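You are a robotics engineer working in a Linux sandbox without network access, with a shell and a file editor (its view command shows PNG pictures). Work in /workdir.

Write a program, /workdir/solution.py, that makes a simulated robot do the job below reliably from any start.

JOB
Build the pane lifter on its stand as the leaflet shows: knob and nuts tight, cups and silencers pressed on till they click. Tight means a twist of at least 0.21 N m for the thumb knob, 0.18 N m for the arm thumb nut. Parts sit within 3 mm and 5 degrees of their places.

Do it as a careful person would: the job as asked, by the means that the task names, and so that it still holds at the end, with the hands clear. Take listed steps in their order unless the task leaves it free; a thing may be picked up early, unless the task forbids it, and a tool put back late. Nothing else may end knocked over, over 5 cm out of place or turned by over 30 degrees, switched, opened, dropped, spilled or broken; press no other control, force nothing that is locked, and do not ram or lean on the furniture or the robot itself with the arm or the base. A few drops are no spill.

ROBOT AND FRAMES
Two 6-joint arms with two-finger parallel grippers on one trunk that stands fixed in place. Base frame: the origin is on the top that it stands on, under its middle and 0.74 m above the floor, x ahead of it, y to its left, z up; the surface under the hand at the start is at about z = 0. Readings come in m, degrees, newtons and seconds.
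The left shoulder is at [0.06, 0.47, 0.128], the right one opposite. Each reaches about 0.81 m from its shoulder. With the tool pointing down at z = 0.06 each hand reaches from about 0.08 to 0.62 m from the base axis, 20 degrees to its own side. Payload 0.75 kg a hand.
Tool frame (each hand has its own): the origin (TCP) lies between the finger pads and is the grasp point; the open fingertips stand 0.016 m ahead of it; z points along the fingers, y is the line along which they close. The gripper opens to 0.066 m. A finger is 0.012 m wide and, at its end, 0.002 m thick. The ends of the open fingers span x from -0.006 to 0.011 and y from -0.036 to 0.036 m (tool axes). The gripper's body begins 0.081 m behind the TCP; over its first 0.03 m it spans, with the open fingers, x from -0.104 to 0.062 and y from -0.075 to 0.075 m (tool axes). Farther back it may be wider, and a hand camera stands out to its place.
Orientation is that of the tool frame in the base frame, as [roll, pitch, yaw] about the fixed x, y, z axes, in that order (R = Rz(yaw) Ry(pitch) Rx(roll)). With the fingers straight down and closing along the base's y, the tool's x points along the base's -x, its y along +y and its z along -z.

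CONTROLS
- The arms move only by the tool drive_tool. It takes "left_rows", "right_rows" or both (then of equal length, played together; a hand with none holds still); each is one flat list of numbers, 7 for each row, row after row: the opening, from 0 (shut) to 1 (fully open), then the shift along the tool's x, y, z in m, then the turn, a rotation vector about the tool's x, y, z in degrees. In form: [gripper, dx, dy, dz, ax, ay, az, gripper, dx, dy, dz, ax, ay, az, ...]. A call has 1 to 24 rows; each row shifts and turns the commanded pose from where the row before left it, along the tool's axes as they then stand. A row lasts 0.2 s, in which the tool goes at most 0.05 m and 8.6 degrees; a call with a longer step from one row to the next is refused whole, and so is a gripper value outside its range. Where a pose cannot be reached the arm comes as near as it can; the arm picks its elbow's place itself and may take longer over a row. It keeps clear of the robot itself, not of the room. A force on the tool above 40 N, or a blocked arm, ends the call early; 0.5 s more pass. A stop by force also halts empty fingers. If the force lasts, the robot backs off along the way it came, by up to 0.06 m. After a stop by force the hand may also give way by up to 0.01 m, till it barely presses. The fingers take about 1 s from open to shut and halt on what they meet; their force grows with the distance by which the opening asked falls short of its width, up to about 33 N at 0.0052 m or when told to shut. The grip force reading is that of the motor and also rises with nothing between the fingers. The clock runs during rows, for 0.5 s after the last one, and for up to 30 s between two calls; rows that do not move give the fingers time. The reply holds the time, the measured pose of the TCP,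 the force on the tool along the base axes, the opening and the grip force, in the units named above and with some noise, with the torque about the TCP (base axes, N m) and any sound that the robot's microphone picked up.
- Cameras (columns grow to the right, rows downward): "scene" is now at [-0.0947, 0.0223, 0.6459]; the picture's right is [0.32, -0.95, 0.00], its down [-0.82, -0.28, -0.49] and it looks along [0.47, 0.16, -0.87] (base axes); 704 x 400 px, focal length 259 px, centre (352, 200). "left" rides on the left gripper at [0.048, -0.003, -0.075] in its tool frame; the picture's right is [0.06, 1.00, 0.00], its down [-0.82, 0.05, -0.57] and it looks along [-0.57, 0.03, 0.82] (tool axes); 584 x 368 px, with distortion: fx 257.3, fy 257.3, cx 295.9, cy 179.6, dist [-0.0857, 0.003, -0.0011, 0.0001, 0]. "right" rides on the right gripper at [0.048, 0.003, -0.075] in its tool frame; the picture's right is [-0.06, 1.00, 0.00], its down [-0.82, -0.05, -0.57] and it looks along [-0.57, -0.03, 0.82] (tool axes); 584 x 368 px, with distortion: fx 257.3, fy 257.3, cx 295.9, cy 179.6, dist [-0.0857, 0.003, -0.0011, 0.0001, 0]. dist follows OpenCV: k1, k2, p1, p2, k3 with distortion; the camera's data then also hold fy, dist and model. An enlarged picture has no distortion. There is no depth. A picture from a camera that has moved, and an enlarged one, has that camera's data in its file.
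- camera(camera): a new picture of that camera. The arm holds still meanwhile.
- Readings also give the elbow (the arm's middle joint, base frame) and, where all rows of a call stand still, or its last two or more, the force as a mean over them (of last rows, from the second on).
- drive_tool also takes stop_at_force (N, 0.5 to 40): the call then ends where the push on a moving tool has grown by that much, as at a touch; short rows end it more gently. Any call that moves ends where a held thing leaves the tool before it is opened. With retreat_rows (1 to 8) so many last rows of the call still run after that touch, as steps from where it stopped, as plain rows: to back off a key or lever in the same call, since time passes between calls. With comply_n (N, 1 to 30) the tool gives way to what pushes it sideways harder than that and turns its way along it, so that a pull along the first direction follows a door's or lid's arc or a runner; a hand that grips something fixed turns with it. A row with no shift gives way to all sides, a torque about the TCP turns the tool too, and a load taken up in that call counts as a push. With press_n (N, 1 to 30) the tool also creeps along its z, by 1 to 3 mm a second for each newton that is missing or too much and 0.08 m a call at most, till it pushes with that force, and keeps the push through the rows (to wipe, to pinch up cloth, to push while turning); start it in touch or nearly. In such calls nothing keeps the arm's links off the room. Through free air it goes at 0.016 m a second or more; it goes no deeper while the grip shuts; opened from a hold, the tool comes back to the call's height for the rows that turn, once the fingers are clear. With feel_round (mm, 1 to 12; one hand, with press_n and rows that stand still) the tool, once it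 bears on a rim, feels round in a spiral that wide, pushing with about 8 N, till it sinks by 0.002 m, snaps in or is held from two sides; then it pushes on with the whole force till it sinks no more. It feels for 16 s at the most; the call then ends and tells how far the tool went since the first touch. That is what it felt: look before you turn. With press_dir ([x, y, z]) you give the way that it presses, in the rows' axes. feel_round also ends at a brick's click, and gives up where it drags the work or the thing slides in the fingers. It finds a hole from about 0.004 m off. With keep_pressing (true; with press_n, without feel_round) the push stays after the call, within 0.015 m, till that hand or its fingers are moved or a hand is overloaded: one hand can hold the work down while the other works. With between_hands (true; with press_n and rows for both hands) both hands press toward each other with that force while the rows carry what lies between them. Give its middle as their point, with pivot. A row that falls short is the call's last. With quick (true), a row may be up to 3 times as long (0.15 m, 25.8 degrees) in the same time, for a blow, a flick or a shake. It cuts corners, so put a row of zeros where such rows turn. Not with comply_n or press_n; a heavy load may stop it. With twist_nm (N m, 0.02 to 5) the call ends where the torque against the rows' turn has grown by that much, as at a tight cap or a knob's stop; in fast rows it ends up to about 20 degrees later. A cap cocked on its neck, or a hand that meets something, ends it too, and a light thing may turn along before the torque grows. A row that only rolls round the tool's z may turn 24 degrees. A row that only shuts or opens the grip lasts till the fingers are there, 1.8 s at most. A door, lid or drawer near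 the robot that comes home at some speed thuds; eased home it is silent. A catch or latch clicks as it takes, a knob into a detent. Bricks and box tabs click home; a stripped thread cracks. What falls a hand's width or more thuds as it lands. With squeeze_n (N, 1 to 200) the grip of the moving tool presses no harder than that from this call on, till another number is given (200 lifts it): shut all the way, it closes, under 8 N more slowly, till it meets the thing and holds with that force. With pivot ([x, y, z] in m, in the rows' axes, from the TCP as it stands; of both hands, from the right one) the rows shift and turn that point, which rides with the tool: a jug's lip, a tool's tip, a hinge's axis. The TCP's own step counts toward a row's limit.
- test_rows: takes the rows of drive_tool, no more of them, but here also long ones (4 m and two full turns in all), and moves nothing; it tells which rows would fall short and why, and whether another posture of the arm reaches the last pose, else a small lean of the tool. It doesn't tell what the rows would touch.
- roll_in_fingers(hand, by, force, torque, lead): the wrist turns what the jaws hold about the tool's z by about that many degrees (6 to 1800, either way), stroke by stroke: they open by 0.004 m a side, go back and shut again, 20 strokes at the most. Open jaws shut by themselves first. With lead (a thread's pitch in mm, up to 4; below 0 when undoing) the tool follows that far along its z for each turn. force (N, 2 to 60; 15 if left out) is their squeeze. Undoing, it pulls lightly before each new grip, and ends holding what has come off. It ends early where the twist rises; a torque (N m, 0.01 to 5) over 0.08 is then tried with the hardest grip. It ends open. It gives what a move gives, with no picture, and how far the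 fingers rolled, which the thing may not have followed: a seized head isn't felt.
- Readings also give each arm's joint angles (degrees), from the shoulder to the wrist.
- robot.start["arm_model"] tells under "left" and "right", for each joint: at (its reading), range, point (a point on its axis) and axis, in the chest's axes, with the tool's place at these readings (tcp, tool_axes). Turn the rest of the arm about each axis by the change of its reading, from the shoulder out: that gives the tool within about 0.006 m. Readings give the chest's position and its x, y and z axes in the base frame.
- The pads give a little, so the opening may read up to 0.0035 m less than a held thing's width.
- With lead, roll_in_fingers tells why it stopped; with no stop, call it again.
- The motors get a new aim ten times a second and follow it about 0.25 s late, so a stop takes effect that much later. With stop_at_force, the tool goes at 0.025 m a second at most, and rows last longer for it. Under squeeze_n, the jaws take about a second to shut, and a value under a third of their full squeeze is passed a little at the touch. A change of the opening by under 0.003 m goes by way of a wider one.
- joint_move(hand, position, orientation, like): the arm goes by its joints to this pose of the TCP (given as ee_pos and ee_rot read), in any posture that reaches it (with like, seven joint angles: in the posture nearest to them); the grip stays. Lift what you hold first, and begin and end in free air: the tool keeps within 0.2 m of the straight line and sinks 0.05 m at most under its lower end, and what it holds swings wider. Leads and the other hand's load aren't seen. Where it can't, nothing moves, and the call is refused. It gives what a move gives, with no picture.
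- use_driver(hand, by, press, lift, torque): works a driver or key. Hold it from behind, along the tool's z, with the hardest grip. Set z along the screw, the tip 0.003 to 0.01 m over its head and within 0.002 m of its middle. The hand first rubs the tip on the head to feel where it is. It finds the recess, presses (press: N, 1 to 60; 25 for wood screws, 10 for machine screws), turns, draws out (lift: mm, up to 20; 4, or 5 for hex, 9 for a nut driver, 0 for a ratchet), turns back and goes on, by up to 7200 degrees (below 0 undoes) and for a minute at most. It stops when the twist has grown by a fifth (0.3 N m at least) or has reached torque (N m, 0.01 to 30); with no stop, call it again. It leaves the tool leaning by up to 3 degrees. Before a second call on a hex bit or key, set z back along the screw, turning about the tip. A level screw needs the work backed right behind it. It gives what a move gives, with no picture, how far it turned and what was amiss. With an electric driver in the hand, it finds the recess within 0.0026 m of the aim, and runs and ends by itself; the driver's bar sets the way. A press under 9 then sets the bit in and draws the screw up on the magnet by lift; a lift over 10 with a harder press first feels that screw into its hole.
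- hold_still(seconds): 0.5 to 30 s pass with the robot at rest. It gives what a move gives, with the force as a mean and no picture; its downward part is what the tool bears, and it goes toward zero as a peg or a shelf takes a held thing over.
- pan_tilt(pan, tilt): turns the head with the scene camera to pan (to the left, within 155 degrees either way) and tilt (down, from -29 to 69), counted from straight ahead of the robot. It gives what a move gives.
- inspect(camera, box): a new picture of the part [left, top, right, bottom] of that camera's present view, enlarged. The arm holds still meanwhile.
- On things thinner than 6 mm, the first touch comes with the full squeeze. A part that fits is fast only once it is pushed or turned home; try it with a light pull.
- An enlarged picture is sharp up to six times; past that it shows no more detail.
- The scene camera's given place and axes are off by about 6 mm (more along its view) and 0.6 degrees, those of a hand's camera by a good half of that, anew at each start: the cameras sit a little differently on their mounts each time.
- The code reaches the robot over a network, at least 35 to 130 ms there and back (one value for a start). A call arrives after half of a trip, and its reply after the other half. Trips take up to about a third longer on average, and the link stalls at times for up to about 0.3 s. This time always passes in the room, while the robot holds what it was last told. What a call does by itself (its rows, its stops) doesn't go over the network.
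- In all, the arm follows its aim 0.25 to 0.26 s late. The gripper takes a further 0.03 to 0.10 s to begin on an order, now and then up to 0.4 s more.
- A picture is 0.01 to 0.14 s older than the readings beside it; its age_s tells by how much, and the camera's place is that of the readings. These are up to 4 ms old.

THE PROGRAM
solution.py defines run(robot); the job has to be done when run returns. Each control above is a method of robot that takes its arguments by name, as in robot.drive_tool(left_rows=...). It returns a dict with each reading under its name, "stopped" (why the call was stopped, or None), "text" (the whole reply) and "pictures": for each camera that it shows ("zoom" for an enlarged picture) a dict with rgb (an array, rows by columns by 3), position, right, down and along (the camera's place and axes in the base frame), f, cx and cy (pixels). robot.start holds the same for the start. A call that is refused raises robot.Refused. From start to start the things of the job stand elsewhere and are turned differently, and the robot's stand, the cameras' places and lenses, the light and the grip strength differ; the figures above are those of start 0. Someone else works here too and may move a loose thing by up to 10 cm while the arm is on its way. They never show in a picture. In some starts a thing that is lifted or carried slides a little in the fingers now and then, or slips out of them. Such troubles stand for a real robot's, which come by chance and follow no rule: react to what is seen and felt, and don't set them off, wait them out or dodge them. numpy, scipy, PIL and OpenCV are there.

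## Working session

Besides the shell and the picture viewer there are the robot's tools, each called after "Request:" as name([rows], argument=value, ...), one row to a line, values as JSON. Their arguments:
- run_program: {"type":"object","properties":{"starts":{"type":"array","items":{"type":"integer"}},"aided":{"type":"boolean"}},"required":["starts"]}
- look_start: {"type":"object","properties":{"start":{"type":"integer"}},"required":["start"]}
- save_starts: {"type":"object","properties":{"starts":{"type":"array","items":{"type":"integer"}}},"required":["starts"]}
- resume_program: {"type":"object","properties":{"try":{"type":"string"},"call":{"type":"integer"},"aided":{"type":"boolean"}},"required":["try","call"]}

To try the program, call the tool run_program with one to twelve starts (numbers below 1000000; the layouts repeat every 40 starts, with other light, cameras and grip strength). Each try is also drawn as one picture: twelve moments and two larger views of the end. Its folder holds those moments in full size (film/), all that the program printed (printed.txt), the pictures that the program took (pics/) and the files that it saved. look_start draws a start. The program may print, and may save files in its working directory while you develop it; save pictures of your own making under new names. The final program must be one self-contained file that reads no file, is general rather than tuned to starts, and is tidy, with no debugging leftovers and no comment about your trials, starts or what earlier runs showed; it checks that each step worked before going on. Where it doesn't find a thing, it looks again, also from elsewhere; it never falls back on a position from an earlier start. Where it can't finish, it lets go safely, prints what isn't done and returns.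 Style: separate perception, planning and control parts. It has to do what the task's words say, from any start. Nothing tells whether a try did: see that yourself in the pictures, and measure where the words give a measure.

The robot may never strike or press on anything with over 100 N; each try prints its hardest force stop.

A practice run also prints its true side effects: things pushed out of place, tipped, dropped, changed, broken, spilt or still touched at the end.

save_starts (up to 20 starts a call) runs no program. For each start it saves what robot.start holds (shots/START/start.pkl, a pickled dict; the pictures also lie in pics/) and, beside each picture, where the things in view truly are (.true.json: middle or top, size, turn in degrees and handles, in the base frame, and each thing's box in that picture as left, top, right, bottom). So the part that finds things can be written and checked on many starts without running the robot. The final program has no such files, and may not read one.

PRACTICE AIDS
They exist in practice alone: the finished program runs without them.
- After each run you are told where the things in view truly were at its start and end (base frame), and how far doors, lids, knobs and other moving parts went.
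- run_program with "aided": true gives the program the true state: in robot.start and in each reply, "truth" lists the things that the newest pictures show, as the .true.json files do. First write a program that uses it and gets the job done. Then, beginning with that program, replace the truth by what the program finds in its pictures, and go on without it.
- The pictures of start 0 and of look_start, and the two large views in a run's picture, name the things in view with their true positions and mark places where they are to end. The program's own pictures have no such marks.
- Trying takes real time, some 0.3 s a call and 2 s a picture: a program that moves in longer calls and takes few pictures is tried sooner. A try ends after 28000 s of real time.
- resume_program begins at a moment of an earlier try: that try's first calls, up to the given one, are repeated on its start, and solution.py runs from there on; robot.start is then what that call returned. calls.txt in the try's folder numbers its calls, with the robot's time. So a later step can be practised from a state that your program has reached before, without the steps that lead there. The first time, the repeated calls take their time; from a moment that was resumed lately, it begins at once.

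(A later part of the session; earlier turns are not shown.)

```bash
cd /workdir; cat parts/c_vision.py; sed -n 1,140p parts/a_geom.py
```

```text
# ======================================================================================
# Perception: one picture
# ======================================================================================

def camera_pose(picture):
    axes = np.c_[picture["right"], picture["down"], picture["along"]]
    return frame(picture["position"], Rotation.from_matrix(axes).as_matrix())


class View:
    """A picture freed of distortion, with its colours judged against the green of the table."""

    def __init__(self, picture):
        self.given_pose = camera_pose(picture)
        self.focal = picture["f"]
        self.centre = np.array([picture["cx"], picture["cy"]]) - 0.5
        self.size = np.array(picture["rgb"].shape[1::-1])
        self.rgb = self.undistorted(picture)
        smooth = cv2.GaussianBlur(self.rgb.astype(np.float32), (0, 0), 0.8)
        logs = np.log(smooth + 6)
        cast = (logs[..., 0] + logs[..., 2]) / 2 - logs[..., 1]
        warmth = (logs[..., 0] - logs[..., 2]) / 2
        shade = logs.mean(2)
        green = (cast < -0.13) & (cast > -0.4) & (np.abs(warmth) < 0.22) & (shade > 4.1)
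        if green.sum() < 200:
            green = cast <= np.quantile(cast, 0.05)
        level = np.median(shade[green])
        cast, warmth, self.shade = cast - np.median(cast[green]), warmth - np.median(warmth[green]), shade - level
        plain = np.abs(warmth) < 0.28
        self.colours = {"red": (warmth >= 0.28) & (cast > 0.3), "yellow": (warmth >= 0.28) & (cast < 0.15),
                        "blue": warmth <= -0.28, "neutral": plain & ((cast > 0.115) | (self.shade < -0.95))}
        self.table = (np.abs(warmth) < 0.11) & ~self.colours["neutral"]
        tones = np.sqrt(smooth * (160 / math.exp(level)) + 6)
        self.tones = (2 * tones - tones.mean(2, keepdims=True)).astype(np.float32)

    def undistorted(self, picture):
        if "dist" not in picture:
            return picture["rgb"]
        ideal = np.array([[self.focal, 0, self.centre[0]], [0, self.focal, self.centre[1]], [0, 0, 1]])
        lens = ideal.copy()
        lens[1, 1] = picture.get("fy", self.focal)
        maps = cv2.initUndistortRectifyMap(lens, np.array(picture["dist"], float), None, ideal,
                                           tuple(self.size.tolist()), cv2.CV_32FC1)
        return cv2.remap(picture["rgb"], *maps, cv2.INTER_CUBIC, borderMode=cv2.BORDER_REPLICATE)

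    def project(self, points):
        return points[..., :2] / np.maximum(points[..., 2:], 4 * MM) * self.focal + self.centre

    def contains(self, points, border=3):
        pixels = self.project(points)
        return (points[:, 2] > 20 * MM) & np.all((pixels > border) & (pixels < self.size - 1 - border), axis=1)

    def on_level(self, camera, pixels, height):
        """Where the sight lines through the pixels meet a level plane."""
        rays = np.c_[(np.atleast_2d(pixels) - self.centre) / self.focal, np.ones(np.size(pixels) // 2)] @ camera[:3, :3].T
        return camera[:3, 3] + rays * (height - camera[2, 3]) / np.minimum(rays[:, 2:], -0.05)

    def motion(self, pose, points):
        """How the pixels of a shape's points move with a small step of its pose."""
        seen = apply(pose, points)
        slopes = np.zeros((len(points), 2, 3))
        slopes[:, 0, 0] = slopes[:, 1, 1] = 1
        slopes[:, :, 2] = -seen[:, :2] / seen[:, 2:]
        slopes = slopes * (self.focal / seen[:, 2, None, None]) @ pose[:3, :3]
        return np.concatenate([slopes, np.cross(points[:, None], slopes)], axis=2)

    def paint(self, mask, solids, pose, corner=(0, 0)):
        """Fills the outline of the solids in a mask whose top left pixel is the given corner of the picture."""
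        for solid in solids:
            points = apply(pose, solid.corners)
            if points[:, 2].max() > 20 * MM:
                pixels = np.clip(self.project(points) - corner, -2e4, 2e4)
                cv2.fillConvexPoly(mask, cv2.convexHull(np.round(pixels * 8).astype(np.int32)), 1, shift=3)
        return mask

    def nearest_edges(self, pixels, normals, reach):
        """The distance along each normal to the likeliest edge within reach, and how clear that edge is."""
        steps = np.arange(-math.ceil(reach) - 1, math.ceil(reach) + 1.1, 0.5)
        across = pixels[:, None] + steps[:, None] * normals[:, None]
        profile = 0
        for side in (-1.2, 0, 1.2):
            grid = (across + side * normals[:, None, ::-1] * (-1, 1)).astype(np.float32)
            profile = profile + cv2.remap(self.tones, grid, None, cv2.INTER_CUBIC, borderMode=cv2.BORDER_REPLICATE) / 3
        slope, steps = np.linalg.norm(profile[:, 2:] - profile[:, :-2], axis=2), steps[1:-1]
        peaks = np.zeros(slope.shape, bool)
        peaks[:, 1:-1] = (slope[:, 1:-1] >= slope[:, 2:]) & (slope[:, 1:-1] > slope[:, :-2])
        merit = peaks * slope / (slope + 0.8) * np.exp(-(steps / reach) ** 2)
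        best = np.clip(merit.argmax(1), 1, len(steps) - 2)
        before, top, after = (slope[np.arange(len(pixels)), best + k] for k in (-1, 0, 1))
        offsets = steps[best] + 0.25 * np.clip((before - after) / np.minimum(before - 2 * top + after, -1e-6), -1, 1)
        return offsets, peaks.any(1) * np.clip((top - 0.15) / 0.6, 0, 1)

    def edge_maps(self, low, high, blur):
        """For eight directions, how near each pixel of a window is to an edge that faces that way."""
        window = self.tones[low[1]:high[1], low[0]:high[0]]
        dx, dy = (cv2.Sobel(window, cv2.CV_32F, *order) / 8 for order in ((1, 0), (0, 1)))
        xx, xy, yy = (dx * dx).sum(2), (dx * dy).sum(2), (dy * dy).sum(2)
        maps = []
        for angle in np.arange(8) * math.pi / 8:
            cos, sin = math.cos(angle), math.sin(angle)
            energy = np.maximum(cos * cos * xx + 2 * cos * sin * xy + sin * sin * yy, 0)
            strength = (energy / (energy + 0.15) * (energy / (xx + yy + 1e-9)) ** 4).astype(np.float32)
            maps.append(cv2.GaussianBlur(cv2.dilate(strength, np.ones((blur, blur), np.uint8)), (0, 0), blur / 3))
        return np.array(maps)


@dataclass
class Match:
    pose: np.ndarray          # of the shape, in the camera's frame
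    information: np.ndarray   # how sharply the edges fix a step of that pose
    pull: np.ndarray          # and how they still pull on it
    quality: float            # the share of the expected edge points that were found
    points: int


class Matcher:
    """Lays a shape on a picture by its edges. Poses are in the camera's frame; screens are (shape, pose, margin)."""

    ENOUGH = 10

    def __init__(self, view, shape, screens=()):
        self.view, self.shape, self.screens = view, shape, screens
        self.balls = np.array([(*apply(pose, screen.ball[:3]), screen.ball[3]) for screen, pose, _ in screens]).reshape(-1, 4)

    def visible(self, pose, points):
        seen = apply(pose, points)
        shown = self.view.contains(seen)
        for (shape, place, margin), near in zip(self.screens, grazes(seen, self.balls).any(1)):
            if near and shown.any():
                back = inverse(place)
                shown[shown] = ~shape.hides(back[:3, 3], apply(back, seen[shown]), margin)
        return shown

    def samples(self, pose, spacing=3.5):
        """Edge points of the shape that should show, their pixels and the edges' normals in the picture."""
        points, tangents = self.shape.edges(inverse(pose)[:3, 3], spacing / self.view.focal)
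        shown = self.visible(pose, points)
        points, tangents = points[shown], tangents[shown]
        pixels = self.view.project(apply(pose, points))
        along = unit(self.view.project(apply(pose, points + 0.1 * MM * tangents)) - pixels)
        return points, pixels, along[:, ::-1] * (1, -1)

    def search(self, pose, covariance):
        """Tries a grid of poses along the three ways in which the outline may have moved most."""
        points, pixels, normals = self.samples(pose)
        if len(points) < self.ENOUGH:
            return None
        every = len(points) // 160 + 1
        points, pixels, normals = points[::every], pixels[::every], normals[::every]
        root = np.linalg.cholesky(covariance)
        motion = self.view.motion(pose, points).reshape(-1, 6) @ root
        _, spreads, ways = np.linalg.svd(motion, full_matrices=False)
        spreads, ways = spreads[:3] / math.sqrt(len(points)), ways[:3]
        if spreads[0] < 1.2:
            return pose
        step = max(1.5, np.prod(np.maximum(spreads, 1.5)) ** (1 / 3) / 4, spreads[0] / 16)
        axes = [np.arange(-int(3 * spread / step), int(3 * spread / step) + 1) * step / spread for spread in spreads]
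        grid = np.stack(np.meshgrid(*axes), -1).reshape(-1, 3)
        grid = grid[(grid ** 2).sum(1) < 10]
        moved = np.round(pixels.ravel() + grid @ ways @ motion.T).astype(np.int32).reshape(len(grid), -1, 2)
        moved = np.clip(moved, 0, self.view.size - 1)
        low, high = np.maximum(moved.min((0, 1)) - 4, 0), moved.max((0, 1)) + 5
        maps = self.view.edge_maps(low, high, round(step))
        facing = np.round(np.arctan2(normals[:, 1], normals[:, 0]) * 8 / math.pi).astype(int) % 8
        scores = maps[facing, moved[..., 1] - low[1], moved[..., 0] - low[0]].mean(1) - 0.006 * (grid ** 2).sum(1)
        return pose @ nudge(root @ (grid[scores.argmax()] @ ways))

    def fit(self, expected, covariance):
        """The best pose near the expected one, or None where too little of the shape shows."""
        pose = self.search(expected, covariance)
        if pose is None:
            return None
        prior = np.linalg.inv(covariance)
        moved = math.inf
        for reach in (3, 2, 2) if pose is expected else (5, 3, 2, 2):
            if moved > 1.5:
                points, first, normals = self.samples(pose)
                if len(points) < self.ENOUGH:
                    return None
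            pixels = self.view.project(apply(pose, points))
            offsets, clarity = self.view.nearest_edges(pixels, normals, reach)
            targets = pixels + normals * offsets[:, None]
            slopes = np.einsum("ni,nij->nj", normals, self.view.motion(pose, points))
            for _ in range(3):
                errors = ((targets - pixels) * normals).sum(1)
                weights = 3 / (1 + len(points) / 80) * clarity / (1 + (3 * errors / reach) ** 2) ** 2
                information = slopes.T @ (slopes * weights[:, None])
                pull = slopes.T @ (weights * errors)
                step = np.linalg.solve(information + prior, pull + prior @ difference(pose, expected))
                pose = pose @ nudge(step)
                pixels = self.view.project(apply(pose, points))
            moved = np.abs(pixels - first).max()
        quality = np.mean((np.abs(errors) < 1) & (clarity > 0.25))
        return Match(pose, information, pull - information @ step, quality, len(points))

    def share(self, mask, pose, points):
        """The share of the points that fall on a mask, or None where most of them are hidden."""
        shown = self.visible(pose, points)
        if shown.mean() < 0.3:
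            return None
        columns, rows = np.round(self.view.project(apply(pose, points[shown]))).astype(int).T
        return mask[rows, columns].mean()


@dataclass
class Sighting:
    kind: Kind
    rest: str
    pose: np.ndarray          # in the base frame
    score: float
    match: Match = None


class Finder:
    """Finds things that lie on the table: patches of colour are compared with each kind's outline, then its edges."""

    SURE, LIKELY = 1.33, 1.05

    def __init__(self, view, camera, screens):
        self.view, self.camera, self.screens = view, camera, screens
        self.to_camera = inverse(camera)
        self.taken = np.zeros(view.size[::-1], np.uint8)
        for shape, pose, _ in screens:
            view.paint(self.taken, shape.solids, pose)

    def masks(self):
        """The masks of each colour. Dark things are also taken alone, and parted where they only touch."""
        free = cv2.dilate(self.taken, np.ones((3, 3), np.uint8)) == 0
        neutral, dark = self.view.colours["neutral"], self.view.shade < -0.6
        pixel = self.camera[2, 3] / self.view.focal / max(-self.camera[2, 2], 0.5)
        masks = [(colour, mask, 0) for colour, mask in self.view.colours.items()]
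        masks += [("neutral", neutral & ~dark, 0), ("neutral", neutral & dark, 0), ("neutral", neutral & dark, 20 * MM),
                  ("yellow", self.view.colours["yellow"], 12 * MM)]
        for colour, mask, neck in masks:
            disc = cv2.getStructuringElement(cv2.MORPH_ELLIPSE, (int(np.clip(neck / pixel / 2, 1, 20)) * 2 + 1,) * 2)
            yield colour, cv2.morphologyEx((mask & free).astype(np.uint8), cv2.MORPH_OPEN, disc)

    def patches(self):
        """Connected patches of one colour with table around them, as (colour, corner, mask)."""
        for colour, mask in self.masks():
            _, labels, boxes, _ = cv2.connectedComponentsWithStats(mask)
            for label, (left, top, width, height, area) in enumerate(boxes[1:], 1):
                low, high = np.array([left, top]), np.array([left + width, top + height])
                if area < 40 or low.min() < 1 or np.any(high >= self.view.size):
                    continue
                border = max(width, height) // 2 + 4
                low, high = np.maximum(low - border, 0), high + border
                window = np.s_[low[1]:high[1], low[0]:high[0]]
                patch = (labels[window] == label).astype(np.uint8)
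                cv2.drawContours(patch, cv2.findContours(patch, cv2.RETR_EXTERNAL, cv2.CHAIN_APPROX_SIMPLE)[0], -1, 1, -1)
                around = cv2.dilate(patch, np.ones((9, 9), np.uint8)) > patch
                if self.view.table[window][around].mean() > 0.3 and self.taken[window][patch > 0].mean() < 0.5:
                    yield colour, low, patch

    def overlap(self, kind, pose, corner, patch):
        """How well the kind's outline covers the patch. Its bare metal may mirror the table, so that does not count."""
        pose = self.to_camera @ pose
        painted = self.view.paint(np.zeros_like(patch), kind.shape.solids[:kind.painted], pose, corner)
        bare = self.view.paint(np.zeros_like(patch), kind.shape.solids[kind.painted:], pose, corner) & patch
        return ((painted | bare) & patch).sum() / (painted | patch).sum()

    def best_outline(self, kind, rest, corner, patch):
        """The place and turn in which the kind, resting that way, covers the patch best."""
        pixels = np.argwhere(patch)[:, ::-1] + corner
        middle = apply(kind.rests[rest], kind.middle)
        spots = self.view.on_level(self.camera, pixels[::len(pixels) // 200 + 1], middle[2])
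        size = math.sqrt(len(pixels)) / self.view.focal * np.linalg.norm(spots.mean(0) - self.camera[:3, 3])
        if not 0.4 < size / kind.radius < 2.6:
            return None
        way = np.linalg.eigh(np.cov(spots[:, :2].T))[1][:, 1]
        upright = abs(kind.rests[rest][2, 2]) > 0.99
        turns = np.arange(1 if upright and kind.is_round else 6 if upright else 12) * math.pi / 6
        turns = turns + math.atan2(way[1], way[0])
        if kind is STAND:
            turns = wrap(turns, math.pi)      # its label faces the robot
        poses = [flat(*spots.mean(0)[:2], 0, yaw) @ kind.rests[rest] for yaw in turns]
        return max((Sighting(kind, rest, pose, self.overlap(kind, pose, corner, patch)) for pose in poses),
                   key=lambda sighting: sighting.score)

    def confirm(self, sighting, corner, patch):
        """Fits the sighting's edges and scores it by outline, edges and brightness."""
        kind = sighting.kind
        pixel = np.linalg.norm(sighting.pose[:3, 3] - self.camera[:3, 3]) / self.view.focal / MM
        slack = pixel + 0.06 * kind.radius / MM
        covariance = table_scatter(kind.rests[sighting.rest], (slack, slack, 0.3), (0.5, 0.5, 6))
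        sighting.match = Matcher(self.view, kind.shape, self.screens).fit(self.to_camera @ sighting.pose, covariance)
        if sighting.match is None:
            sighting.score = 0
            return sighting
        sighting.pose = self.camera @ sighting.match.pose
        sighting.score = (sighting.match.quality + 0.6 * self.overlap(kind, sighting.pose, corner, patch)
                          + 0.12 * (sighting.rest == "upright"))
        return sighting

    def name(self, kinds, corner, patch):
        """The best sighting for a patch. Other rests are tried only where nothing upright fits it well."""
        shade = np.median(self.view.shade[tuple((np.argwhere(patch) + corner[::-1]).T)])
        kinds = [kind for kind in kinds if kind.shade[0] - 0.15 < shade < kind.shade[1] + 0.15]
        best = Sighting(None, None, None, 0.0)
        for upright in (True, False):
            guesses = [self.best_outline(kind, rest, corner, patch)
                       for kind in kinds for rest in kind.rests if (rest == "upright") == upright]
            guesses = sorted((guess for guess in guesses if guess and guess.score > 0.45), key=lambda guess: -guess.score)
            best = max([best] + [self.confirm(guess, corner, patch) for guess in guesses[:6]], key=lambda one: one.score)
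            if best.score > self.SURE:
                break
        return best

    def find(self, kinds, wanted):
        """Sightings of the given kinds whose places pass the test `wanted`."""
        found, unsure = [], []

        def claim(sighting):
            outline = self.view.paint(np.zeros_like(self.taken), sighting.kind.shape.solids, sighting.match.pose)
            if self.taken[outline > 0].mean() < 0.4:
                self.taken |= outline
                found.append(sighting)

        for colour, corner, patch in self.patches():
            if wanted(self.view.on_level(self.camera, np.argwhere(patch).mean(0)[::-1] + corner, 10 * MM)[0]):
                sighting = self.name([kind for kind in kinds if kind.colour == colour], corner, patch)
                if sighting.score > self.SURE:
                    claim(sighting)
                elif sighting.score > self.LIKELY:
                    unsure.append(sighting)
        for sighting in sorted(unsure, key=lambda one: -one.score):
            claim(sighting)
        return found

    def find_leaflet(self):
        """Tries places for the leaflet's foot, which has paper above it and table before and beside it."""
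        along = np.linspace(-0.195, 0.195, 12)
        on_paper = [(0.006, y, 0.012) for y in along] + [(0.015, y, 0.03) for y in (-0.2, 0.2)] * 2
        on_table = [(-0.012, y, 0) for y in along] + [(x, y, 0) for x in (0.005, 0.015, 0.025) for y in (-0.23, 0.23)]
        paper = self.view.colours["neutral"] & (self.view.shade > -0.2)
        places = np.mgrid[0.2:0.8:0.01, -0.45:0.45:0.01, 0:1].reshape(3, -1).T
        best = Sighting(LEAFLET, "upright", np.eye(4), 0.0)
        for yaw in np.arange(-24, 25, 3) * DEGREE:
            votes = []
            for marks, mask in ((on_paper, paper), (on_table, self.view.table)):
                pixels = self.view.project(apply(self.to_camera, places[:, None] + apply(flat(0, 0, 0, yaw), marks)))
                pixels = np.clip(np.round(pixels).astype(int), 0, self.view.size - 1)
                votes.append(mask[pixels[..., 1], pixels[..., 0]].mean(1))
            scores = votes[0] * votes[1]
            if scores.max() > best.score:
                best.pose, best.score = flat(*places[scores.argmax()], yaw), scores.max()
        if best.score > 0.6:
            covariance = scatter(np.array([8, 8, 0.5]), np.array([0.5, 3, 2]))
            best.match = Matcher(self.view, LEAFLET.shape, self.screens).fit(self.to_camera @ best.pose, covariance)
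        if best.match is None:
            return None
        best.pose = self.camera @ best.match.pose
        return best


def table_scatter(rest, shift, spin):
    """The covariance, in its own axes, of a thing that rests that way and may shift and turn in the table's axes."""
    back = adjoint(inverse(rest))
    return back @ scatter(np.array(shift), np.array(spin)) @ back.T
"""Builds the pane lifter on its stand with two arms.

Geometry and models come first, then perception (World), planning (Planner), control (Hand) and the job (Job).
Lengths are in metres and angles in radians, unless a comment says otherwise.
"""
import math
from dataclasses import dataclass, field
from functools import cached_property, lru_cache, partial

import cv2
import numpy as np
from scipy.spatial import ConvexHull, cKDTree
from scipy.spatial.transform import Rotation

MM = 0.001
DEGREE = math.pi / 180
UP = np.array([0.0, 0.0, 1.0])


# ======================================================================================
# Rigid motions
# ======================================================================================

def turn(vector):
    return cv2.Rodrigues(np.array(vector, float))[0]


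def turn_vector(matrix):
    sine = np.array([matrix[2, 1] - matrix[1, 2], matrix[0, 2] - matrix[2, 0], matrix[1, 0] - matrix[0, 1]]) / 2
    angle = math.atan2(math.hypot(*sine), (matrix.trace() - 1) / 2)
    return sine / np.sinc(angle / math.pi) if angle < 3 else Rotation.from_matrix(matrix).as_rotvec()


def frame(position=(0.0, 0.0, 0.0), axes=None):
    pose = np.eye(4)
    pose[:3, 3] = position
    if axes is not None:
        pose[:3, :3] = axes
    return pose


def about_y(angle):
    cos, sin = math.cos(angle), math.sin(angle)
    return np.array([[cos, 0, sin], [0, 1, 0], [-sin, 0, cos]])


def about_z(angle):
    cos, sin = math.cos(angle), math.sin(angle)
    return np.array([[cos, -sin, 0], [sin, cos, 0], [0, 0, 1]])


def flat(x, y, z=0.0, yaw=0.0):
    return frame((x, y, z), about_z(yaw))


def inverse(pose):
    return frame(-pose[:3, :3].T @ pose[:3, 3], pose[:3, :3].T)


def apply(pose, points):
    return np.asarray(points, float) @ pose[:3, :3].T + pose[:3, 3]


def nudge(step):
    """A pose from three shifts and a rotation vector."""
    return frame(step[:3], turn(step[3:]))


def difference(start, end):
    """The step, in the axes of start, that leads to end."""
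    change = inverse(start) @ end
    return np.r_[change[:3, 3], turn_vector(change[:3, :3])]


def adjoint(pose):
    """Carries a small step from the axes of pose into the axes around it."""
    x, y, z = pose[:3, 3]
    result = np.zeros((6, 6))
    result[:3, :3] = result[3:, 3:] = pose[:3, :3]
    result[:3, 3:] = np.array([[0, -z, y], [z, 0, -x], [-y, x, 0]]) @ pose[:3, :3]
    return result


def shifted(pose, shift):
    return frame(pose[:3, 3] + shift, pose[:3, :3])


def turned(pose, rotation, point):
    """The pose turned by a rotation matrix about a point."""
    return frame(point - rotation @ point, rotation) @ pose


def heading(pose):
    return math.atan2(pose[1, 0], pose[0, 0])


def tilt(pose):
    return math.acos(np.clip(pose[2, 2], -1, 1))


def scatter(shift, spin, point=(0.0, 0.0, 0.0)):
    """The covariance of a pose that may shift (mm, per axis) and turn about a point (degrees, per axis)."""
    spread = adjoint(frame(point)) * np.r_[np.ones(3) * shift * MM, np.ones(3) * spin * DEGREE]
    return spread @ spread.T


def wrap(angle, period=2 * np.pi):
    return (angle + period / 2) % period - period / 2


def unit(vectors):
    return vectors / np.maximum(np.linalg.norm(vectors, axis=-1, keepdims=True), 1e-12)


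# ======================================================================================
# Shapes
# ======================================================================================

class Solid:
    """A convex piece, kept as corner points and bounding planes."""

    def __init__(self, corners):
        self.corners = np.array(corners, float)
        planes = np.unique(ConvexHull(self.corners).equations.round(7), axis=0)
        self.normals, self.offsets = planes[:, :3], planes[:, 3]
        self.middle = (self.corners.min(0) + self.corners.max(0)) / 2

    def skin(self, spacing):
        """Points that cover the surface, no farther apart than the spacing."""
        points = []
        for a, b, c in self.corners[ConvexHull(self.corners).simplices]:
            count = math.ceil(max(np.linalg.norm([b - a, c - a, c - b], axis=1)) / spacing * 2)
            i, j = np.triu_indices(count + 1)
            points.append(a + (np.outer(i, b - a) + np.outer(count - j, c - a)) / count)
        points = np.vstack(points)
        kept = np.unique(np.round(points / spacing), axis=0, return_index=True)[1]
        return np.vstack([self.corners, points[kept]])

    def hides(self, eye, rays, margin):
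        """Which rays from the eye pass through this piece."""
```

```bash
cd /workdir; ls runs | tail -12; cut -c1-190 runs/033_start11/log.txt | sed -n '60,175p'
```

```text
032_start18
032_start6
032_start8
033_start0
033_start11
033_start18
033_start8
034_start0
034_start11
034_start18
035_start0
035_start11
140s c91  reach 1.0/0.6 0.8/0.4 0.3/-0.5
143s c94 MOUNT ejector left [251.   23.8  62.3]
150s c97  look l eje*0.90 sta1.00 hol0.76 sil0.79 nut0.89 cup0.92 nut0.91 held [ 4.1  0.  10.2] -0.0 rx0.1 w31.8
153s c99  reach 0.4/-0.8
153s c100  look l eje*0.89 sta0.98 hol0.81 nut0.75 cup0.93 sle1.00 nut0.90 held [ 4.1  0.  10.1] 0.1 rx0.1 w31.8
156s c104  reach 1.7/0.3 1.6/-0.9 0.7/0.8 0.2/-0.8
163s c113  lower 33.5 -> 8.0: 7.8 0.1/-2.0 0.2/-0.4 0.6/-0.5 0.2/-0.3 0.2/0.1 0.2/-0.5 0.2/0.6 0.7/0.3 0.2/-0.2 F [0.0, 2.4, 1.3]
163s c113  entered aside 0.2 h 7.8 ang 0.2
164s c114  reach 0.4/-0.5
164s c115  look l eje*0.88 bea^0.91 sta0.86 nut0.81 hol0.83 sle0.97 cup0.80 held [ 4.2  0.  10.1] 0.1 rx0.1 w31.8
166s c116  reach 0.4/0.6
170s c121  lower 7.5 -> -2.0: -0.8 0.6/0.8 0.5/-0.1 0.6/0.2 0.5/0.8 0.4/1.2 F [-1.1, 4.3, 4.0]
170s c122  look l eje*0.92 bea^0.80 sta0.82 nut0.79 sle0.94 held [ 4.1  0.1 10.1] 0.0 rx0.0 w31.8
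170s c122  entered aside 0.7 h -0.9 ang 0.1
173s c126  look l F0.95 bea^0.81 eje^0.95 sta0.93 hol0.74 cup0.96 nut0.83 
173s c126 DONE ejector aside 0.5 h -0.4 ang 0.6
173s c126 PICK thumb knob upright right [ 421.4 -267.2   13.2] lean 0  cpu 35
183s c129  look r F1.00 kno0.87 sle0.90 
186s c133  look r F0.99 kno0.97 sle0.86 
188s c135  reach 0.9/0.2 0.2/0.0
191s c138 MOUNT thumb knob right [251.1  23.6  84.3]
204s c142  look r kno*0.90 bea^0.95 sta0.66 eje^0.98 sil0.97 cup0.84 held [ 1.4  0.  12.7] 1.0 rx-0.0 w30.4
207s c144  reach 0.7/-0.5
207s c145  look r kno*0.80 bea^0.99 sta0.82 eje^1.00 sil0.91 cup0.93 sle0.90 held [ 1.5 -0.  12.7] 0.9 rx-0.0 w30.4
210s c148  reach 0.8/0.4 0.8/0.8 0.3/-0.3
212s c151  lower 11.5 -> 6.0: 11.5 0.3/2.0 0.3/4.0 0.4/4.0 F [-4.6, -12.0, 5.1]
215s c155  reach 0.3/-1.4 0.7/2.8 1.0/-1.3
215s c156  look r kno*0.80 bea^1.00 sta0.80 eje^1.00 sil0.93 cup0.92 sle0.80 held [ 1.5 -0.  12.7] 0.9 rx-0.1 w30.4
218s c159  reach 0.6/0.1 0.6/0.1 0.1/0.1
220s c162  lower 11.5 -> 6.0: 11.4 0.2/1.9 0.2/3.9 0.3/3.9 F [-1.4, -3.4, 10.9]
223s c165  reach 0.9/0.4 0.3/-0.3
223s c166  look r kno*0.80 bea^1.00 sta0.84 eje^0.99 sil0.91 cup0.93 sle0.70 held [ 1.5 -0.  12.7] 0.9 rx-0.1 w30.4
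226s c169  reach 0.2/1.5 0.4/0.1 0.3/0.1
228s c172  lower 11.5 -> 6.0: 11.4 0.4/2.0 0.6/4.0 0.7/3.9 F [2.0, 6.9, 15.7]
229s c174  reach 0.6/0.2
229s c175  look r kno*0.81 bea^0.99 sta0.82 eje^0.99 sil0.93 cup0.93 held [ 1.5 -0.  12.7] 0.8 rx-0.1 w30.4
234s c180  reach 0.8/-1.0 1.3/-2.3 0.6/1.7 0.6/0.1 0.6/0.1
236s c183  lower 11.5 -> 6.0: 11.0 0.5/2.1 0.7/4.0 1.0/3.5 F [4.8, 11.1, 17.0]
239s c187  reach 0.2/-1.1 0.2/-1.1 0.7/-0.6
239s c188  look r kno*0.78 bea^0.99 sta0.85 eje^0.98 sil0.93 cup0.90 sle0.82 held [ 1.4 -0.  12.5] -0.4 rx-0.1 w30.5
244s c193  reach 0.9/0.1 0.5/0.2 0.6/0.7 1.9/0.0 2.2/0.1
246s c196  lower 11.5 -> 6.0: 6.9 0.4/2.0 1.5/-0.5 1.5/0.9 F [2.9, 9.3, 10.9]
246s c197  look r kno*0.71 bea^1.00 sta0.88 eje^0.96 sil0.91 cup0.94 held [ 1.3 -0.  12.7] 0.4 rx-0.2 w30.5
246s c197  entered aside 0.2 h 6.6 ang 1.0
259s c203  reach 1.3/0.7 0.6/0.1
261s c205  regrip w29.7 [ 2.3  1.5 15.2]
273s c210  regrip w30.9 [ 1.9  1.6 14.1]
284s c215  reach 0.3/0.1
286s c217  regrip w30.5 [ 3.1  1.8 15. ]
298s c222  reach 0.7/-1.1
300s c224  regrip w29.2 [ 3.8  1.5 13. ]
312s c229  reach 0.6/1.4
314s c231  regrip w30.1 [ 0.5  1.8 17.2]
325s c236  reach 0.5/0.6
327s c238  regrip w30.9 [ 2.1  1.7 15.4]
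332s c239 STOP stopped in row 14 (right hand): the torque grew by the amount asked; the commanded pose is now the measured one
336s c244  tighten True 136:0.26 139:0.27 141:0.32 144:0.38
339s c248  look r F0.98 sta0.94 bea^0.86 eje^0.99 kno^0.84 hol0.79 cup0.94 
339s c248 DONE thumb knob aside 0.3 h -0.4 ang 0.6
339s c248 PICK cross arm upright left [383.4 193.6   5.7] lean 0  cpu 43
349s c251  look l F1.00 arm0.87 
352s c255  look l F1.00 arm0.82 
353s c256  reach 0.5/-0.0
356s c259 MOUNT left cross arm left [250.2 120.9  63.1]
365s c262  look l arm*0.84 bea^0.96 sta0.78 eje^0.98 arm0.80 kno^0.85 held [ 2.   0.1 13. ] -0.6 rx0.1 w23.4
369s c266  reach 1.2/-0.3 0.9/-1.2 1.1/-0.1
369s c267  look l arm*0.83 bea^0.96 sta0.76 eje^1.00 arm0.87 kno^0.71 held [ 2.   0.1 13.1] -0.6 rx0.1 w23.4
370s c268  reach 0.2/-0.5
376s c276  lower 26.5 -> 7.0: 7.3 0.3/0.9 0.1/-0.1 0.3/-0.2 0.6/0.0 0.1/0.0 0.2/0.0 0.3/0.3 0.2/0.3 F [0.8, -0.8, 2.7]
376s c276  entered aside 0.1 h 7.3 ang 0.1
377s c277  reach 0.2/-0.3
377s c278  look l arm*0.86 sta0.91 bea^0.76 eje^0.96 arm0.94 kno^0.54 held [ 1.7  0.1 12.9] -0.2 rx0.1 w23.4
378s c279  reach 0.8/-0.4
382s c284  lower 6.5 -> -2.0: -1.4 0.4/-0.5 0.5/0.0 0.5/0.0 0.5/0.2 0.5/0.6 F [-0.7, -1.6, 6.4]
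382s c285  look l arm*0.84 sta0.84 bea^0.77 arm0.89 eje^0.98 held [ 1.5  0.1 12.5] 0.4 rx0.1 w23.4
382s c285  entered aside 1.5 h -1.3 ang 0.6
385s c289  look l F0.99 bea^0.85 sta0.66 arm^0.81 eje^1.00 arm0.83 kno^0.86 
385s c289 DONE left cross arm aside 0.4 h -0.5 ang 0.4
385s c289 PICK cross arm upright left [177.9 307.7   5.8] lean 0  cpu 48
389s c291  look l F0.95 arm0.89 
392s c295  look l F0.98 arm0.87 
393s c296  reach 0.2/0.2
396s c299 MOUNT right cross arm left [249.2 -74.6  61.7]
402s c301  look l arm*0.87 bea^0.90 sta0.67 eje^0.96 kno^0.79 sle1.00 sle0.92 held [ 3.3  0.1 13.7] -0.4 rx-0.2 w23.3
404s c303  reach 0.2/-0.5
404s c304  look l arm*0.86 sta0.98 bea^0.90 eje^0.95 kno^0.82 sle0.96 sle0.77 held [ 3.3  0.1 13.6] -0.3 rx-0.2 w23.3
406s c305  reach 0.3/0.3
413s c314  lower 26.5 -> 7.0: 2.7 0.2/0.2 0.4/-3.8 0.9/-1.3 0.9/0.8 0.2/0.1 0.3/3.1 1.0/-2.8 0.7/2.3 0.3/-4.3 F [2.8, -12.7, 1.1]
413s c314  entered aside 0.3 h 2.7 ang 0.2
414s c315  reach 0.8/3.0
414s c316  look l arm*0.86 sta0.96 bea^0.85 eje^0.93 sle0.98 held [ 3.2  0.1 13.6] -0.3 rx-0.2 w23.3
415s c317  reach 0.3/-0.7
420s c323  lower 6.5 -> -2.0: -0.6 0.2/2.5 0.9/-4.5 1.0/-2.1 0.9/-0.2 0.9/1.4 0.7/1.4 F [3.0, -11.5, 10.0]
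420s c324  look l arm*0.85 sta0.75 bea^0.76 eje^0.99 sle0.98 held [ 2.8  0.1 13.5] -0.7 rx-0.3 w23.4
420s c324  entered aside 1.9 h -0.5 ang 0.4
423s c328  look l F0.97 sta0.79 bea^0.79 arm^0.81 eje^0.94 kno^0.90 sle1.00 
423s c328 DONE right cross arm aside 1.7 h 0.0 ang 0.3
423s c328 PICK thumb nut upright left [362.2  52.6  11.3] lean 0  cpu 53
436s c331  look l F0.98 bea^1.00 sta0.80 nut0.83 
440s c335  look l F0.98 nut0.67 sta0.98 
442s c336  reach 0.5/-0.8
445s c339 MOUNT left thumb nut left [249.8 121.9  74.8]
448s c341  look l nut*0.81 arm^0.80 bea^0.93 held [ 2.6  0.1 11. ] 4.8 rx0.2 w24.1
450s c343  reach 0.6/0.7
450s c344  look l nut*0.82 arm^0.89 bea^0.62 held [ 2.7  0.1 10.9] 4.8 rx0.4 w24.1
454s c348  reach 1.0/0.2 0.5/1.3 0.8/-0.9 0.2/0.3
457s c352  lower 14.5 -> 3.5: 11.3 0.4/-0.7 0.2/1.0 0.4/2.8 0.8/2.8 F [0.5, -1.0, 10.0]
459s c355  reach 0.5/1.2 0.8/0.5
459s c356  look l nut*0.83 arm^0.86 bea^0.87 held [ 2.7  0.1 10.8] 4.9 rx0.6 w23.9
462s c359  reach 0.4/0.5 0.8/0.4 0.3/-0.2
465s c363  lower 14.5 -> 3.5: 11.4 0.4/-0.7 0.3/1.0 0.1/2.9 0.5/2.9 F [2.2, -3.6, 14.7]
467s c365  reach 0.1/0.8
467s c366  look l nut*0.85 arm^0.87 bea^0.87 held [ 2.7  0.1 10.7] 5.0 rx0.7 w23.9
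469s c368  reach 0.5/-0.5 0.3/-0.0
472s c372  lower 14.5 -> 3.5: 11.1 0.7/-0.3 0.5/1.2 0.5/2.7 0.5/2.6 F [0.1, 0.5, 12.3]
473s c374  reach 0.0/-0.7
```

View /workdir/start0/pics/000_scene.png

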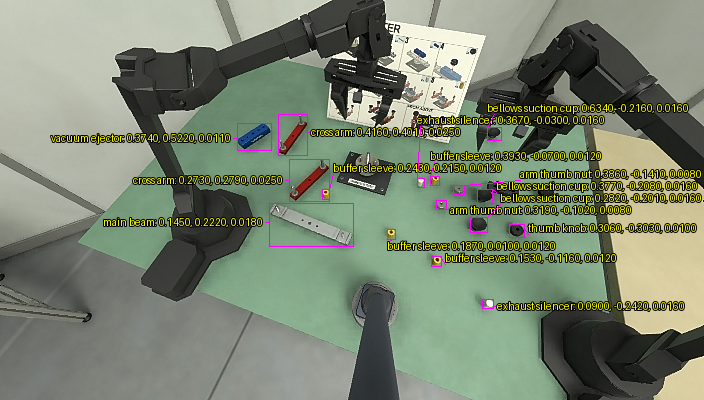

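```bash
cd /workdir; grep -v " look \| reach \| regrip " runs/033_start11/log.txt | cut -c1-170 | sed -n '55,150p'
```

```text
413s c314  lower 26.5 -> 7.0: 2.7 0.2/0.2 0.4/-3.8 0.9/-1.3 0.9/0.8 0.2/0.1 0.3/3.1 1.0/-2.8 0.7/2.3 0.3/-4.3 F [2.8, -12.7, 1.1]
413s c314  entered aside 0.3 h 2.7 ang 0.2
420s c323  lower 6.5 -> -2.0: -0.6 0.2/2.5 0.9/-4.5 1.0/-2.1 0.9/-0.2 0.9/1.4 0.7/1.4 F [3.0, -11.5, 10.0]
420s c324  entered aside 1.9 h -0.5 ang 0.4
423s c328 DONE right cross arm aside 1.7 h 0.0 ang 0.3
423s c328 PICK thumb nut upright left [362.2  52.6  11.3] lean 0  cpu 53
445s c339 MOUNT left thumb nut left [249.8 121.9  74.8]
457s c352  lower 14.5 -> 3.5: 11.3 0.4/-0.7 0.2/1.0 0.4/2.8 0.8/2.8 F [0.5, -1.0, 10.0]
465s c363  lower 14.5 -> 3.5: 11.4 0.4/-0.7 0.3/1.0 0.1/2.9 0.5/2.9 F [2.2, -3.6, 14.7]
472s c372  lower 14.5 -> 3.5: 11.1 0.7/-0.3 0.5/1.2 0.5/2.7 0.5/2.6 F [0.1, 0.5, 12.3]
481s c384  lower 14.5 -> 3.5: 11.4 0.2/0.9 0.3/1.2 0.1/3.1 0.2/2.9 F [0.2, 0.1, 13.6]
492s c399  lower 14.5 -> 3.5: 5.2 0.2/-0.4 0.2/1.2 0.7/2.9 1.7/-0.1 1.7/0.8 1.7/0.7 1.7/1.7 F [3.7, -6.8, 9.2]
492s c400  entered aside 0.8 h 4.8 ang 0.4
568s c439 STOP stopped in row 14 (left hand): the torque grew by the amount asked; the commanded pose is now the measured one
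572s c445  tighten True 104:0.11 107:0.17 110:0.20 112:0.27 115:0.31
575s c449 DONE left thumb nut aside 0.9 h 0.0 ang 0.4
575s c449 PICK thumb nut upright right [ 170.9 -176.4   11.2] lean 0  cpu 61
598s c461 MOUNT right thumb nut right [249.3 -74.   74. ]
614s c473  lower 14.5 -> 3.5: 11.4 0.8/-0.8 0.8/1.1 1.0/2.9 1.1/2.9 F [0.1, 1.8, 12.0]
624s c487  lower 14.5 -> 3.5: 11.5 0.4/1.1 0.4/1.1 0.4/3.0 0.5/3.0 F [0.2, -1.1, 10.9]
632s c497  lower 14.5 -> 3.5: 11.1 0.8/1.0 0.3/1.1 0.4/2.7 0.7/2.6 F [-0.5, -0.9, 9.1]
643s c511  lower 14.5 -> 3.5: 5.2 0.9/-0.5 0.8/0.4 0.8/0.8 1.1/0.4 1.0/0.7 1.0/1.7 F [4.5, 13.1, 0.6]
643s c512  entered aside 1.2 h 5.2 ang 3.1
714s c546 STOP stopped in row 14 (right hand): the torque grew by the amount asked; the commanded pose is now the measured one
724s c559  tighten True 111:0.14 114:0.14 117:0.16 120:0.22 123:0.20 126:0.18 130:0.11 133:0.06 135:0.18 138:0.19 141:0.27 143:0.32
727s c563 DONE right thumb nut aside 1.2 h -0.6 ang 0.1
727s c563 PICK silencer upright left [358.9 -33.7  19.5] lean 0  cpu 74
754s c577 MOUNT left silencer left [250.4  65.4  75.1]
768s c590 HEARD snap
768s c590  lower 11.7 -> -2.0: -0.8 0.3/-0.9 0.4/0.7 0.6/0.4 0.3/-0.6 0.4/0.6 0.9/1.2 F [0.9, -2.5, 7.1]
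768s c590  entered aside 1.0 h -0.7 ang 0.2
768s c590  pressed aside 1.0 h -0.7 ang 0.2 ['snap']
771s c594 DONE left silencer aside 0.5 h 0.5 ang 0.8
771s c594 PICK silencer upright right [ 120.  -307.    19.6] lean 0  cpu 81
792s c607 MOUNT right silencer right [250.4 -17.1  74.7]
811s c626  lower 11.7 -> -2.0: -1.2 0.9/-2.0 0.8/-0.4 0.2/-0.5 0.6/1.3 0.8/2.2 1.4/0.8 F [-1.9, -2.5, 5.6]
811s c627  entered aside 1.9 h -1.5 ang 2.2
815s c631  pressed aside 1.8 h -2.7 ang 0.5 []
818s c635 DONE right silencer aside 0.3 h 0.1 ang 1.0
818s c635 PICK sleeve upright right [ 402.6 -349.8   11.9] lean 30  cpu 89
836s c646 MOUNT far left sleeve right [311.  121.6  77.6]
866s c675  lower 37.5 -> -2.0: -0.1 0.3/0.8 0.3/2.6 0.7/-3.5 0.2/0.2 0.1/2.8 0.7/-3.5 0.3/0.5 0.3/1.2 0.3/0.6 0.3/1.0 0.0/2.6 0.5/-1.4 0.4/0.6 0.5/1.9 F [7.4, 11.8, 7.9]
866s c676  entered aside 2.1 h 0.4 ang 0.9
870s c680 DONE far left sleeve aside 1.4 h 1.6 ang 0.6
870s c680 PICK sleeve upright right [  55.9 -304.3   12. ] lean 15  cpu 95
886s c691 MOUNT near left sleeve right [190.  121.3  76.9]
915s c719  lower 37.5 -> -2.0: 1.4 0.8/-1.1 0.9/2.0 0.7/2.2 0.5/-1.2 0.7/0.0 1.0/2.1 0.9/-3.1 0.9/0.4 0.8/-1.0 0.7/-3.8 0.7/0.6 0.8/2.5 0.7/2.2 0.8/3.4 F [1.6, 12.1, 14.6
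915s c720  entered aside 1.1 h 2.2 ang 0.3
919s c724 DONE near left sleeve aside 0.9 h 1.0 ang 0.4
919s c724 PICK sleeve upright right [ 266.5 -246.9   11.9] lean 0  cpu 101
944s c736 MOUNT far right sleeve right [309.3 -73.6  77.2]
964s c759  lower 37.5 -> -2.0: 0.9 0.4/0.4 0.1/-1.4 0.1/0.1 0.3/0.3 0.3/-1.2 0.4/-0.7 0.4/-1.0 0.3/0.3 0.3/0.1 0.3/0.2 0.3/0.3 0.1/1.5 0.2/2.9 F [2.7, 2.8, 13.4]
964s c760  entered aside 0.5 h 1.3 ang 0.8
967s c764 DONE far right sleeve aside 0.7 h 1.2 ang 0.5
967s c764 PICK sleeve upright right [ 253.6 -160.4   11.9] lean 0  cpu 106
982s c775 MOUNT near right sleeve right [189.8 -72.3  77.5]
999s c791  lower 37.5 -> -2.0: 33.2 1.0/-1.1 0.9/0.6 1.3/1.8 1.3/3.8 1.2/3.7 F [1.0, 3.1, 15.6]
1015s c812  lower 37.5 -> -2.0: -0.2 0.5/-0.3 1.2/-1.3 1.2/0.5 1.6/-0.5 2.0/0.5 1.9/0.1 2.0/0.0 2.2/-0.1 2.3/-0.3 2.4/-0.0 2.2/0.2 2.3/0.5 2.3/1.8 F [-0.3, 1.9, 10.2]
1015s c813  entered aside 0.3 h 0.0 ang 0.7
1019s c817 DONE near right sleeve aside 0.5 h 0.7 ang 0.4
1019s c817 PICK suction cup upright right [ 213.9 -476.6   21.2] lean 30  cpu 111
1036s c828 MOUNT far left cup right [310.8 121.1 101.9]
1055s c846 HEARD snap
1056s c847  lower 13.8 -> -2.0: 0.7 0.8/-1.1 0.6/0.6 0.9/3.0 1.5/-2.7 1.4/-0.5 1.3/0.5 1.3/1.1 1.4/2.7 F [4.1, 9.5, 12.0]
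1056s c847  entered aside 1.4 h 0.7 ang 0.5
1056s c847  pressed aside 1.4 h 0.7 ang 0.5 ['snap']
1060s c851 DONE far left cup aside 0.3 h 0.3 ang 0.1
1060s c851 PICK suction cup upright right [ 313.9 -457.7   21.1] lean 15  cpu 115
1082s c865 MOUNT near left cup right [190.9 121.4 101.7]
1104s c884 HEARD snap
1106s c886  lower 13.8 -> -2.0: 1.4 0.9/-0.2 0.6/1.5 0.6/3.4 1.0/-1.4 0.9/-3.2 1.5/-0.4 1.5/1.6 1.5/3.4 F [4.6, 25.3, 6.0]
1106s c886  entered aside 1.6 h 1.4 ang 0.6
1106s c886  pressed aside 1.6 h 1.4 ang 0.6 ['snap']
1109s c890 DONE near left cup aside 0.3 h 0.8 ang 0.2
1109s c890 PICK suction cup upright right [ 235.9 -334.4   21.1] lean 0  cpu 119
1132s c905 MOUNT far right cup right [309.7 -73.3 100.3]
1146s c921 HEARD snap
1149s c924  lower 13.8 -> -2.0: 2.9 0.2/-2.1 0.7/-1.1 0.4/0.6 0.2/-2.2 0.4/1.1 0.6/3.1 0.6/3.1 F [-0.9, -0.8, 11.3]
1149s c924  entered aside 0.6 h 2.9 ang 0.3
1149s c924  pressed aside 0.6 h 2.9 ang 0.3 ['snap']
1152s c928 ## Setback: the far right cup does not sit right
1154s c931 PICK suction cup upright right [ 336.5 -135.4   21. ] lean 0  cpu 129
1172s c941 MOUNT far right cup right [309.8 -73.4 100.1]
1185s c955  lower 13.8 -> -2.0: 25.7 0.6/13.9 0.6/13.9 F [-1.1, -2.8, 36.5]
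1195s c967 STOP stopped (right hand): the force on the tool passed its limit at 40 N (the readings are from after the stop); the commanded pose is now the measured one
1195s c967 ## Setback: the right arm was stopped: stopped (right hand): the force on the tool passed its limit at 40 N (the readings are from after the stop); the command
1196s c970 MOUNT far right cup right [309.9 -73.5  99.5]
1208s c984 STOP stopped (right hand): the force on the tool passed its limit at 40 N (the readings are from after the stop); the commanded pose is now the measured one
1208s c984 ## Setback: the right arm was stopped: stopped (right hand): the force on the tool passed its limit at 40 N (the readings are from after the stop); the command
1210s c987 MOUNT far right cup right [310.  -73.2  99.5]
1222s c1001 STOP stopped (right hand): the force on the tool passed its limit at 41 N (the readings are from after the stop); the commanded pose is now the measured one
1222s c1001 ## Setback: the right arm was stopped: stopped (right hand): the force on the tool passed its limit at 41 N (the readings are from after the stop); the comman
1224s c1004 MOUNT far right cup right [310.  -72.9  99.5]
1235s c1018  lower 13.8 -> -2.0: 29.0 0.2/17.2 0.1/17.2 F [-7.4, -10.2, 34.6]
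1244s c1030 STOP stopped (right hand): the force on the tool passed its limit at 42 N (the readings are from after the stop); the commanded pose is now the measured one
1244s c1030 ## Setback: the right arm was stopped: stopped (right hand): the force on the tool passed its limit at 42 N (the readings are from after the stop); the comman
```

```bash
cd /workdir; cat dev/hook_steps.py | head -60; cat dev/plan1.py; cat dev/sub.py
```

```text
import pickle, re
def _aim(self, aim):
    step = difference(self.linkage.forward(self.aim), self.linkage.forward(aim))
    self.drive([step] + [np.zeros(6)] * _Z[0]); self.aim = aim
_Z = [0]
def run(robot):
    J = Job(robot); W = J.world; S = J.scout; log = []; rng = np.random.default_rng(1)
    S.park(); Hand.set_aim = _aim
    arm = W.arms['right']; hand = J.hands[arm]
    if abs(robot.start['head pan, tilt'][0] - 18.9) < 0.1:
        P = []
        def probe(tag, start, way, n=23):
            rows = [[0.7, *np.r_[(d := difference(arm.linkage.forward(hand.aim), start))[:3], np.degrees(d[3:])]]] + [[0.7, *(start[:3, :3].T @ way * 0.008), 0, 0, 0]] * n
            P.append((tag, start, way, robot.test_rows(right_rows=np.ravel(rows).tolist())['text']))
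        for az in (-60, 0, 90):
            for roll in (0, 45, 90, 135, 160, -90):
                for lean in (0, 20, -20, 40, -40):
                    out = about_z(az * DEGREE)[:, 0]
                    probe((az, roll, lean), frame(arm.linkage.shoulder * (1, 1, 0) + out * 0.28 + UP * 0.025, downward((az + roll) * DEGREE, lean * DEGREE)), -out)
        for az in (0, -45, -90):
            for roll in (0, 90, 180, -90):
                out = about_z(az * DEGREE)[:, 0]
                probe(('pole', az, roll), frame(out * 0.24 + UP * 0.025, downward((az + roll) * DEGREE)), -out)
        pickle.dump(P, open('probe.pkl', 'wb'))
    for arm, hand in J.hands.items():
        side = np.sign(arm.linkage.shoulder[1]); _Z[0] = 0 if side > 0 else 2
        for r, yaw in ((0.45, -50), (0.555, -65)):
            yaw = yaw * side * DEGREE
            base = frame(arm.linkage.shoulder * (1, 1, 0) + (r * math.cos(yaw), r * math.sin(yaw), 0.135), downward(yaw))
            S.go(arm, base); goal = base
            for k in range(40):
                if k < 8: goal = shifted(base, UP * (12 - 2 * k) * MM)
                else: goal = shifted(goal, rng.normal(size=3) * rng.choice([0.3, 0.8, 2]) * MM - 0.3 * (goal - base)[:3, 3])
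                q = arm.joints_for(goal); q0 = arm.readings.copy(); a0 = hand.aim.copy()
                if q is None: continue
                hand.step(goal, learn=False)
                e = dict(side=arm.side, r=r, goal=q, q0=q0, a0=a0, aim=hand.aim.copy(), q=arm.readings.copy(), load=arm.linkage.weight(q), err=(arm.tool() - goal)[:3, 3])
                if k % 4 == 3:
                    rep = S.link.move('hold_still', seconds=1.5); e['later'] = arm.readings.copy(); e['rep'] = {a: b for a, b in rep.items() if a != 'pictures'}
                log.append(e)
    pickle.dump(log, open('steps.pkl', 'wb'))
from v3 import *
for s in sys.argv[1].split(','):
    W=World(pickle.load(open(f'/workdir/shots/{s}/start.pkl','rb')))
    for n,T,st,rest,sc in pickle.load(open(f'/workdir/dev/w{s}.pkl','rb')):
        b=W.add(Body([k for k in KINDS+(LEAFLET,) if k.name==n][0],None,T,st,rest),scatter(1,1)); b.score=sc
    stand,places=leaflet_order(); stand.body=W.things(STAND)[0]; P=Planner(W,places); t=time.time()
    for a in W.arms.values(): a.joints.set(a.joints_for(P.parking(a)))
    def lean(T): return '%.0f'%np.degrees(math.acos(np.clip(-T[2,2],-1,1)))
    def go(a,T):
        R=P.route(a,T)
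        if R is None: print('NOROUTE',end=' '); a.joints.set(P.within_reach(a,T))
        else: a.joints.set(R[-1][-1])
    def do(place,bodies,aside):
        g=P.fetch(place,bodies,aside)
        if g is None: print('NOGRASP',place.name); return False
        a,b=g.arm,g.body; T=b.pose()@g.local; a.width=P.opening(b.kind); go(a,shifted(T,g.way*P.HOVER)); W.move(b,a.fingers,in_fingers(b.kind,inverse(g.local)),'held',scatter(1,1))
        c,d=P.deliver(a,place,b.local,aside)
        if d is None: print('NODELIVERY'); return False
        go(a,shifted(d.pose@inverse(b.local),UP*(place.entries[0]+.03 if d.place else P.HOVER)))
        print(f"{b.kind.name.split()[-1][:3]}:{a.side[0]}{lean(T)}{'' if g.way is UP else '/'}{'' if d.place else '>'+str((d.pose[:2,3]*100).round().astype(int))+d.rest[:2]}({c:.1f})",end=' ')
        if d.place: W.move(b,place.base.body,place.local,'mounted',scatter(1,1)); place.body=b
        else: W.move(b,None,d.pose,'loose',scatter(1,1)); b.rest=d.rest
        return True
    print(s,stand.pose()[:2,3]*1000)
    for b in W.things(state='loose'):
        if P.is_in_the_way(b): print('ASIDE',end=' '); do([p for p in places if p.kind is b.kind][0],[b],True)
    for p in places:
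        for i in range(5):
            if p.body or not W.things(p.kind,'loose') or not do(p,W.things(p.kind,'loose'),False): break
        if not p.body: print('FAIL',p.name)
    print('\n  t',time.time()-t)
def sub(p,*pairs):
    p='/workdir/parts/'+p; s=open(p).read()
    for a,b in zip(pairs[::2],pairs[1::2]):
        assert a in s,a
        s=s.replace(a,b)
    open(p,'w').write(s)
def between(p,a,b,new):
    p='/workdir/parts/'+p; s=open(p).read(); i=s.index(a); j=s.index(b,i) if b else len(s)
    open(p,'w').write(s[:i]+new+s[j:])
```

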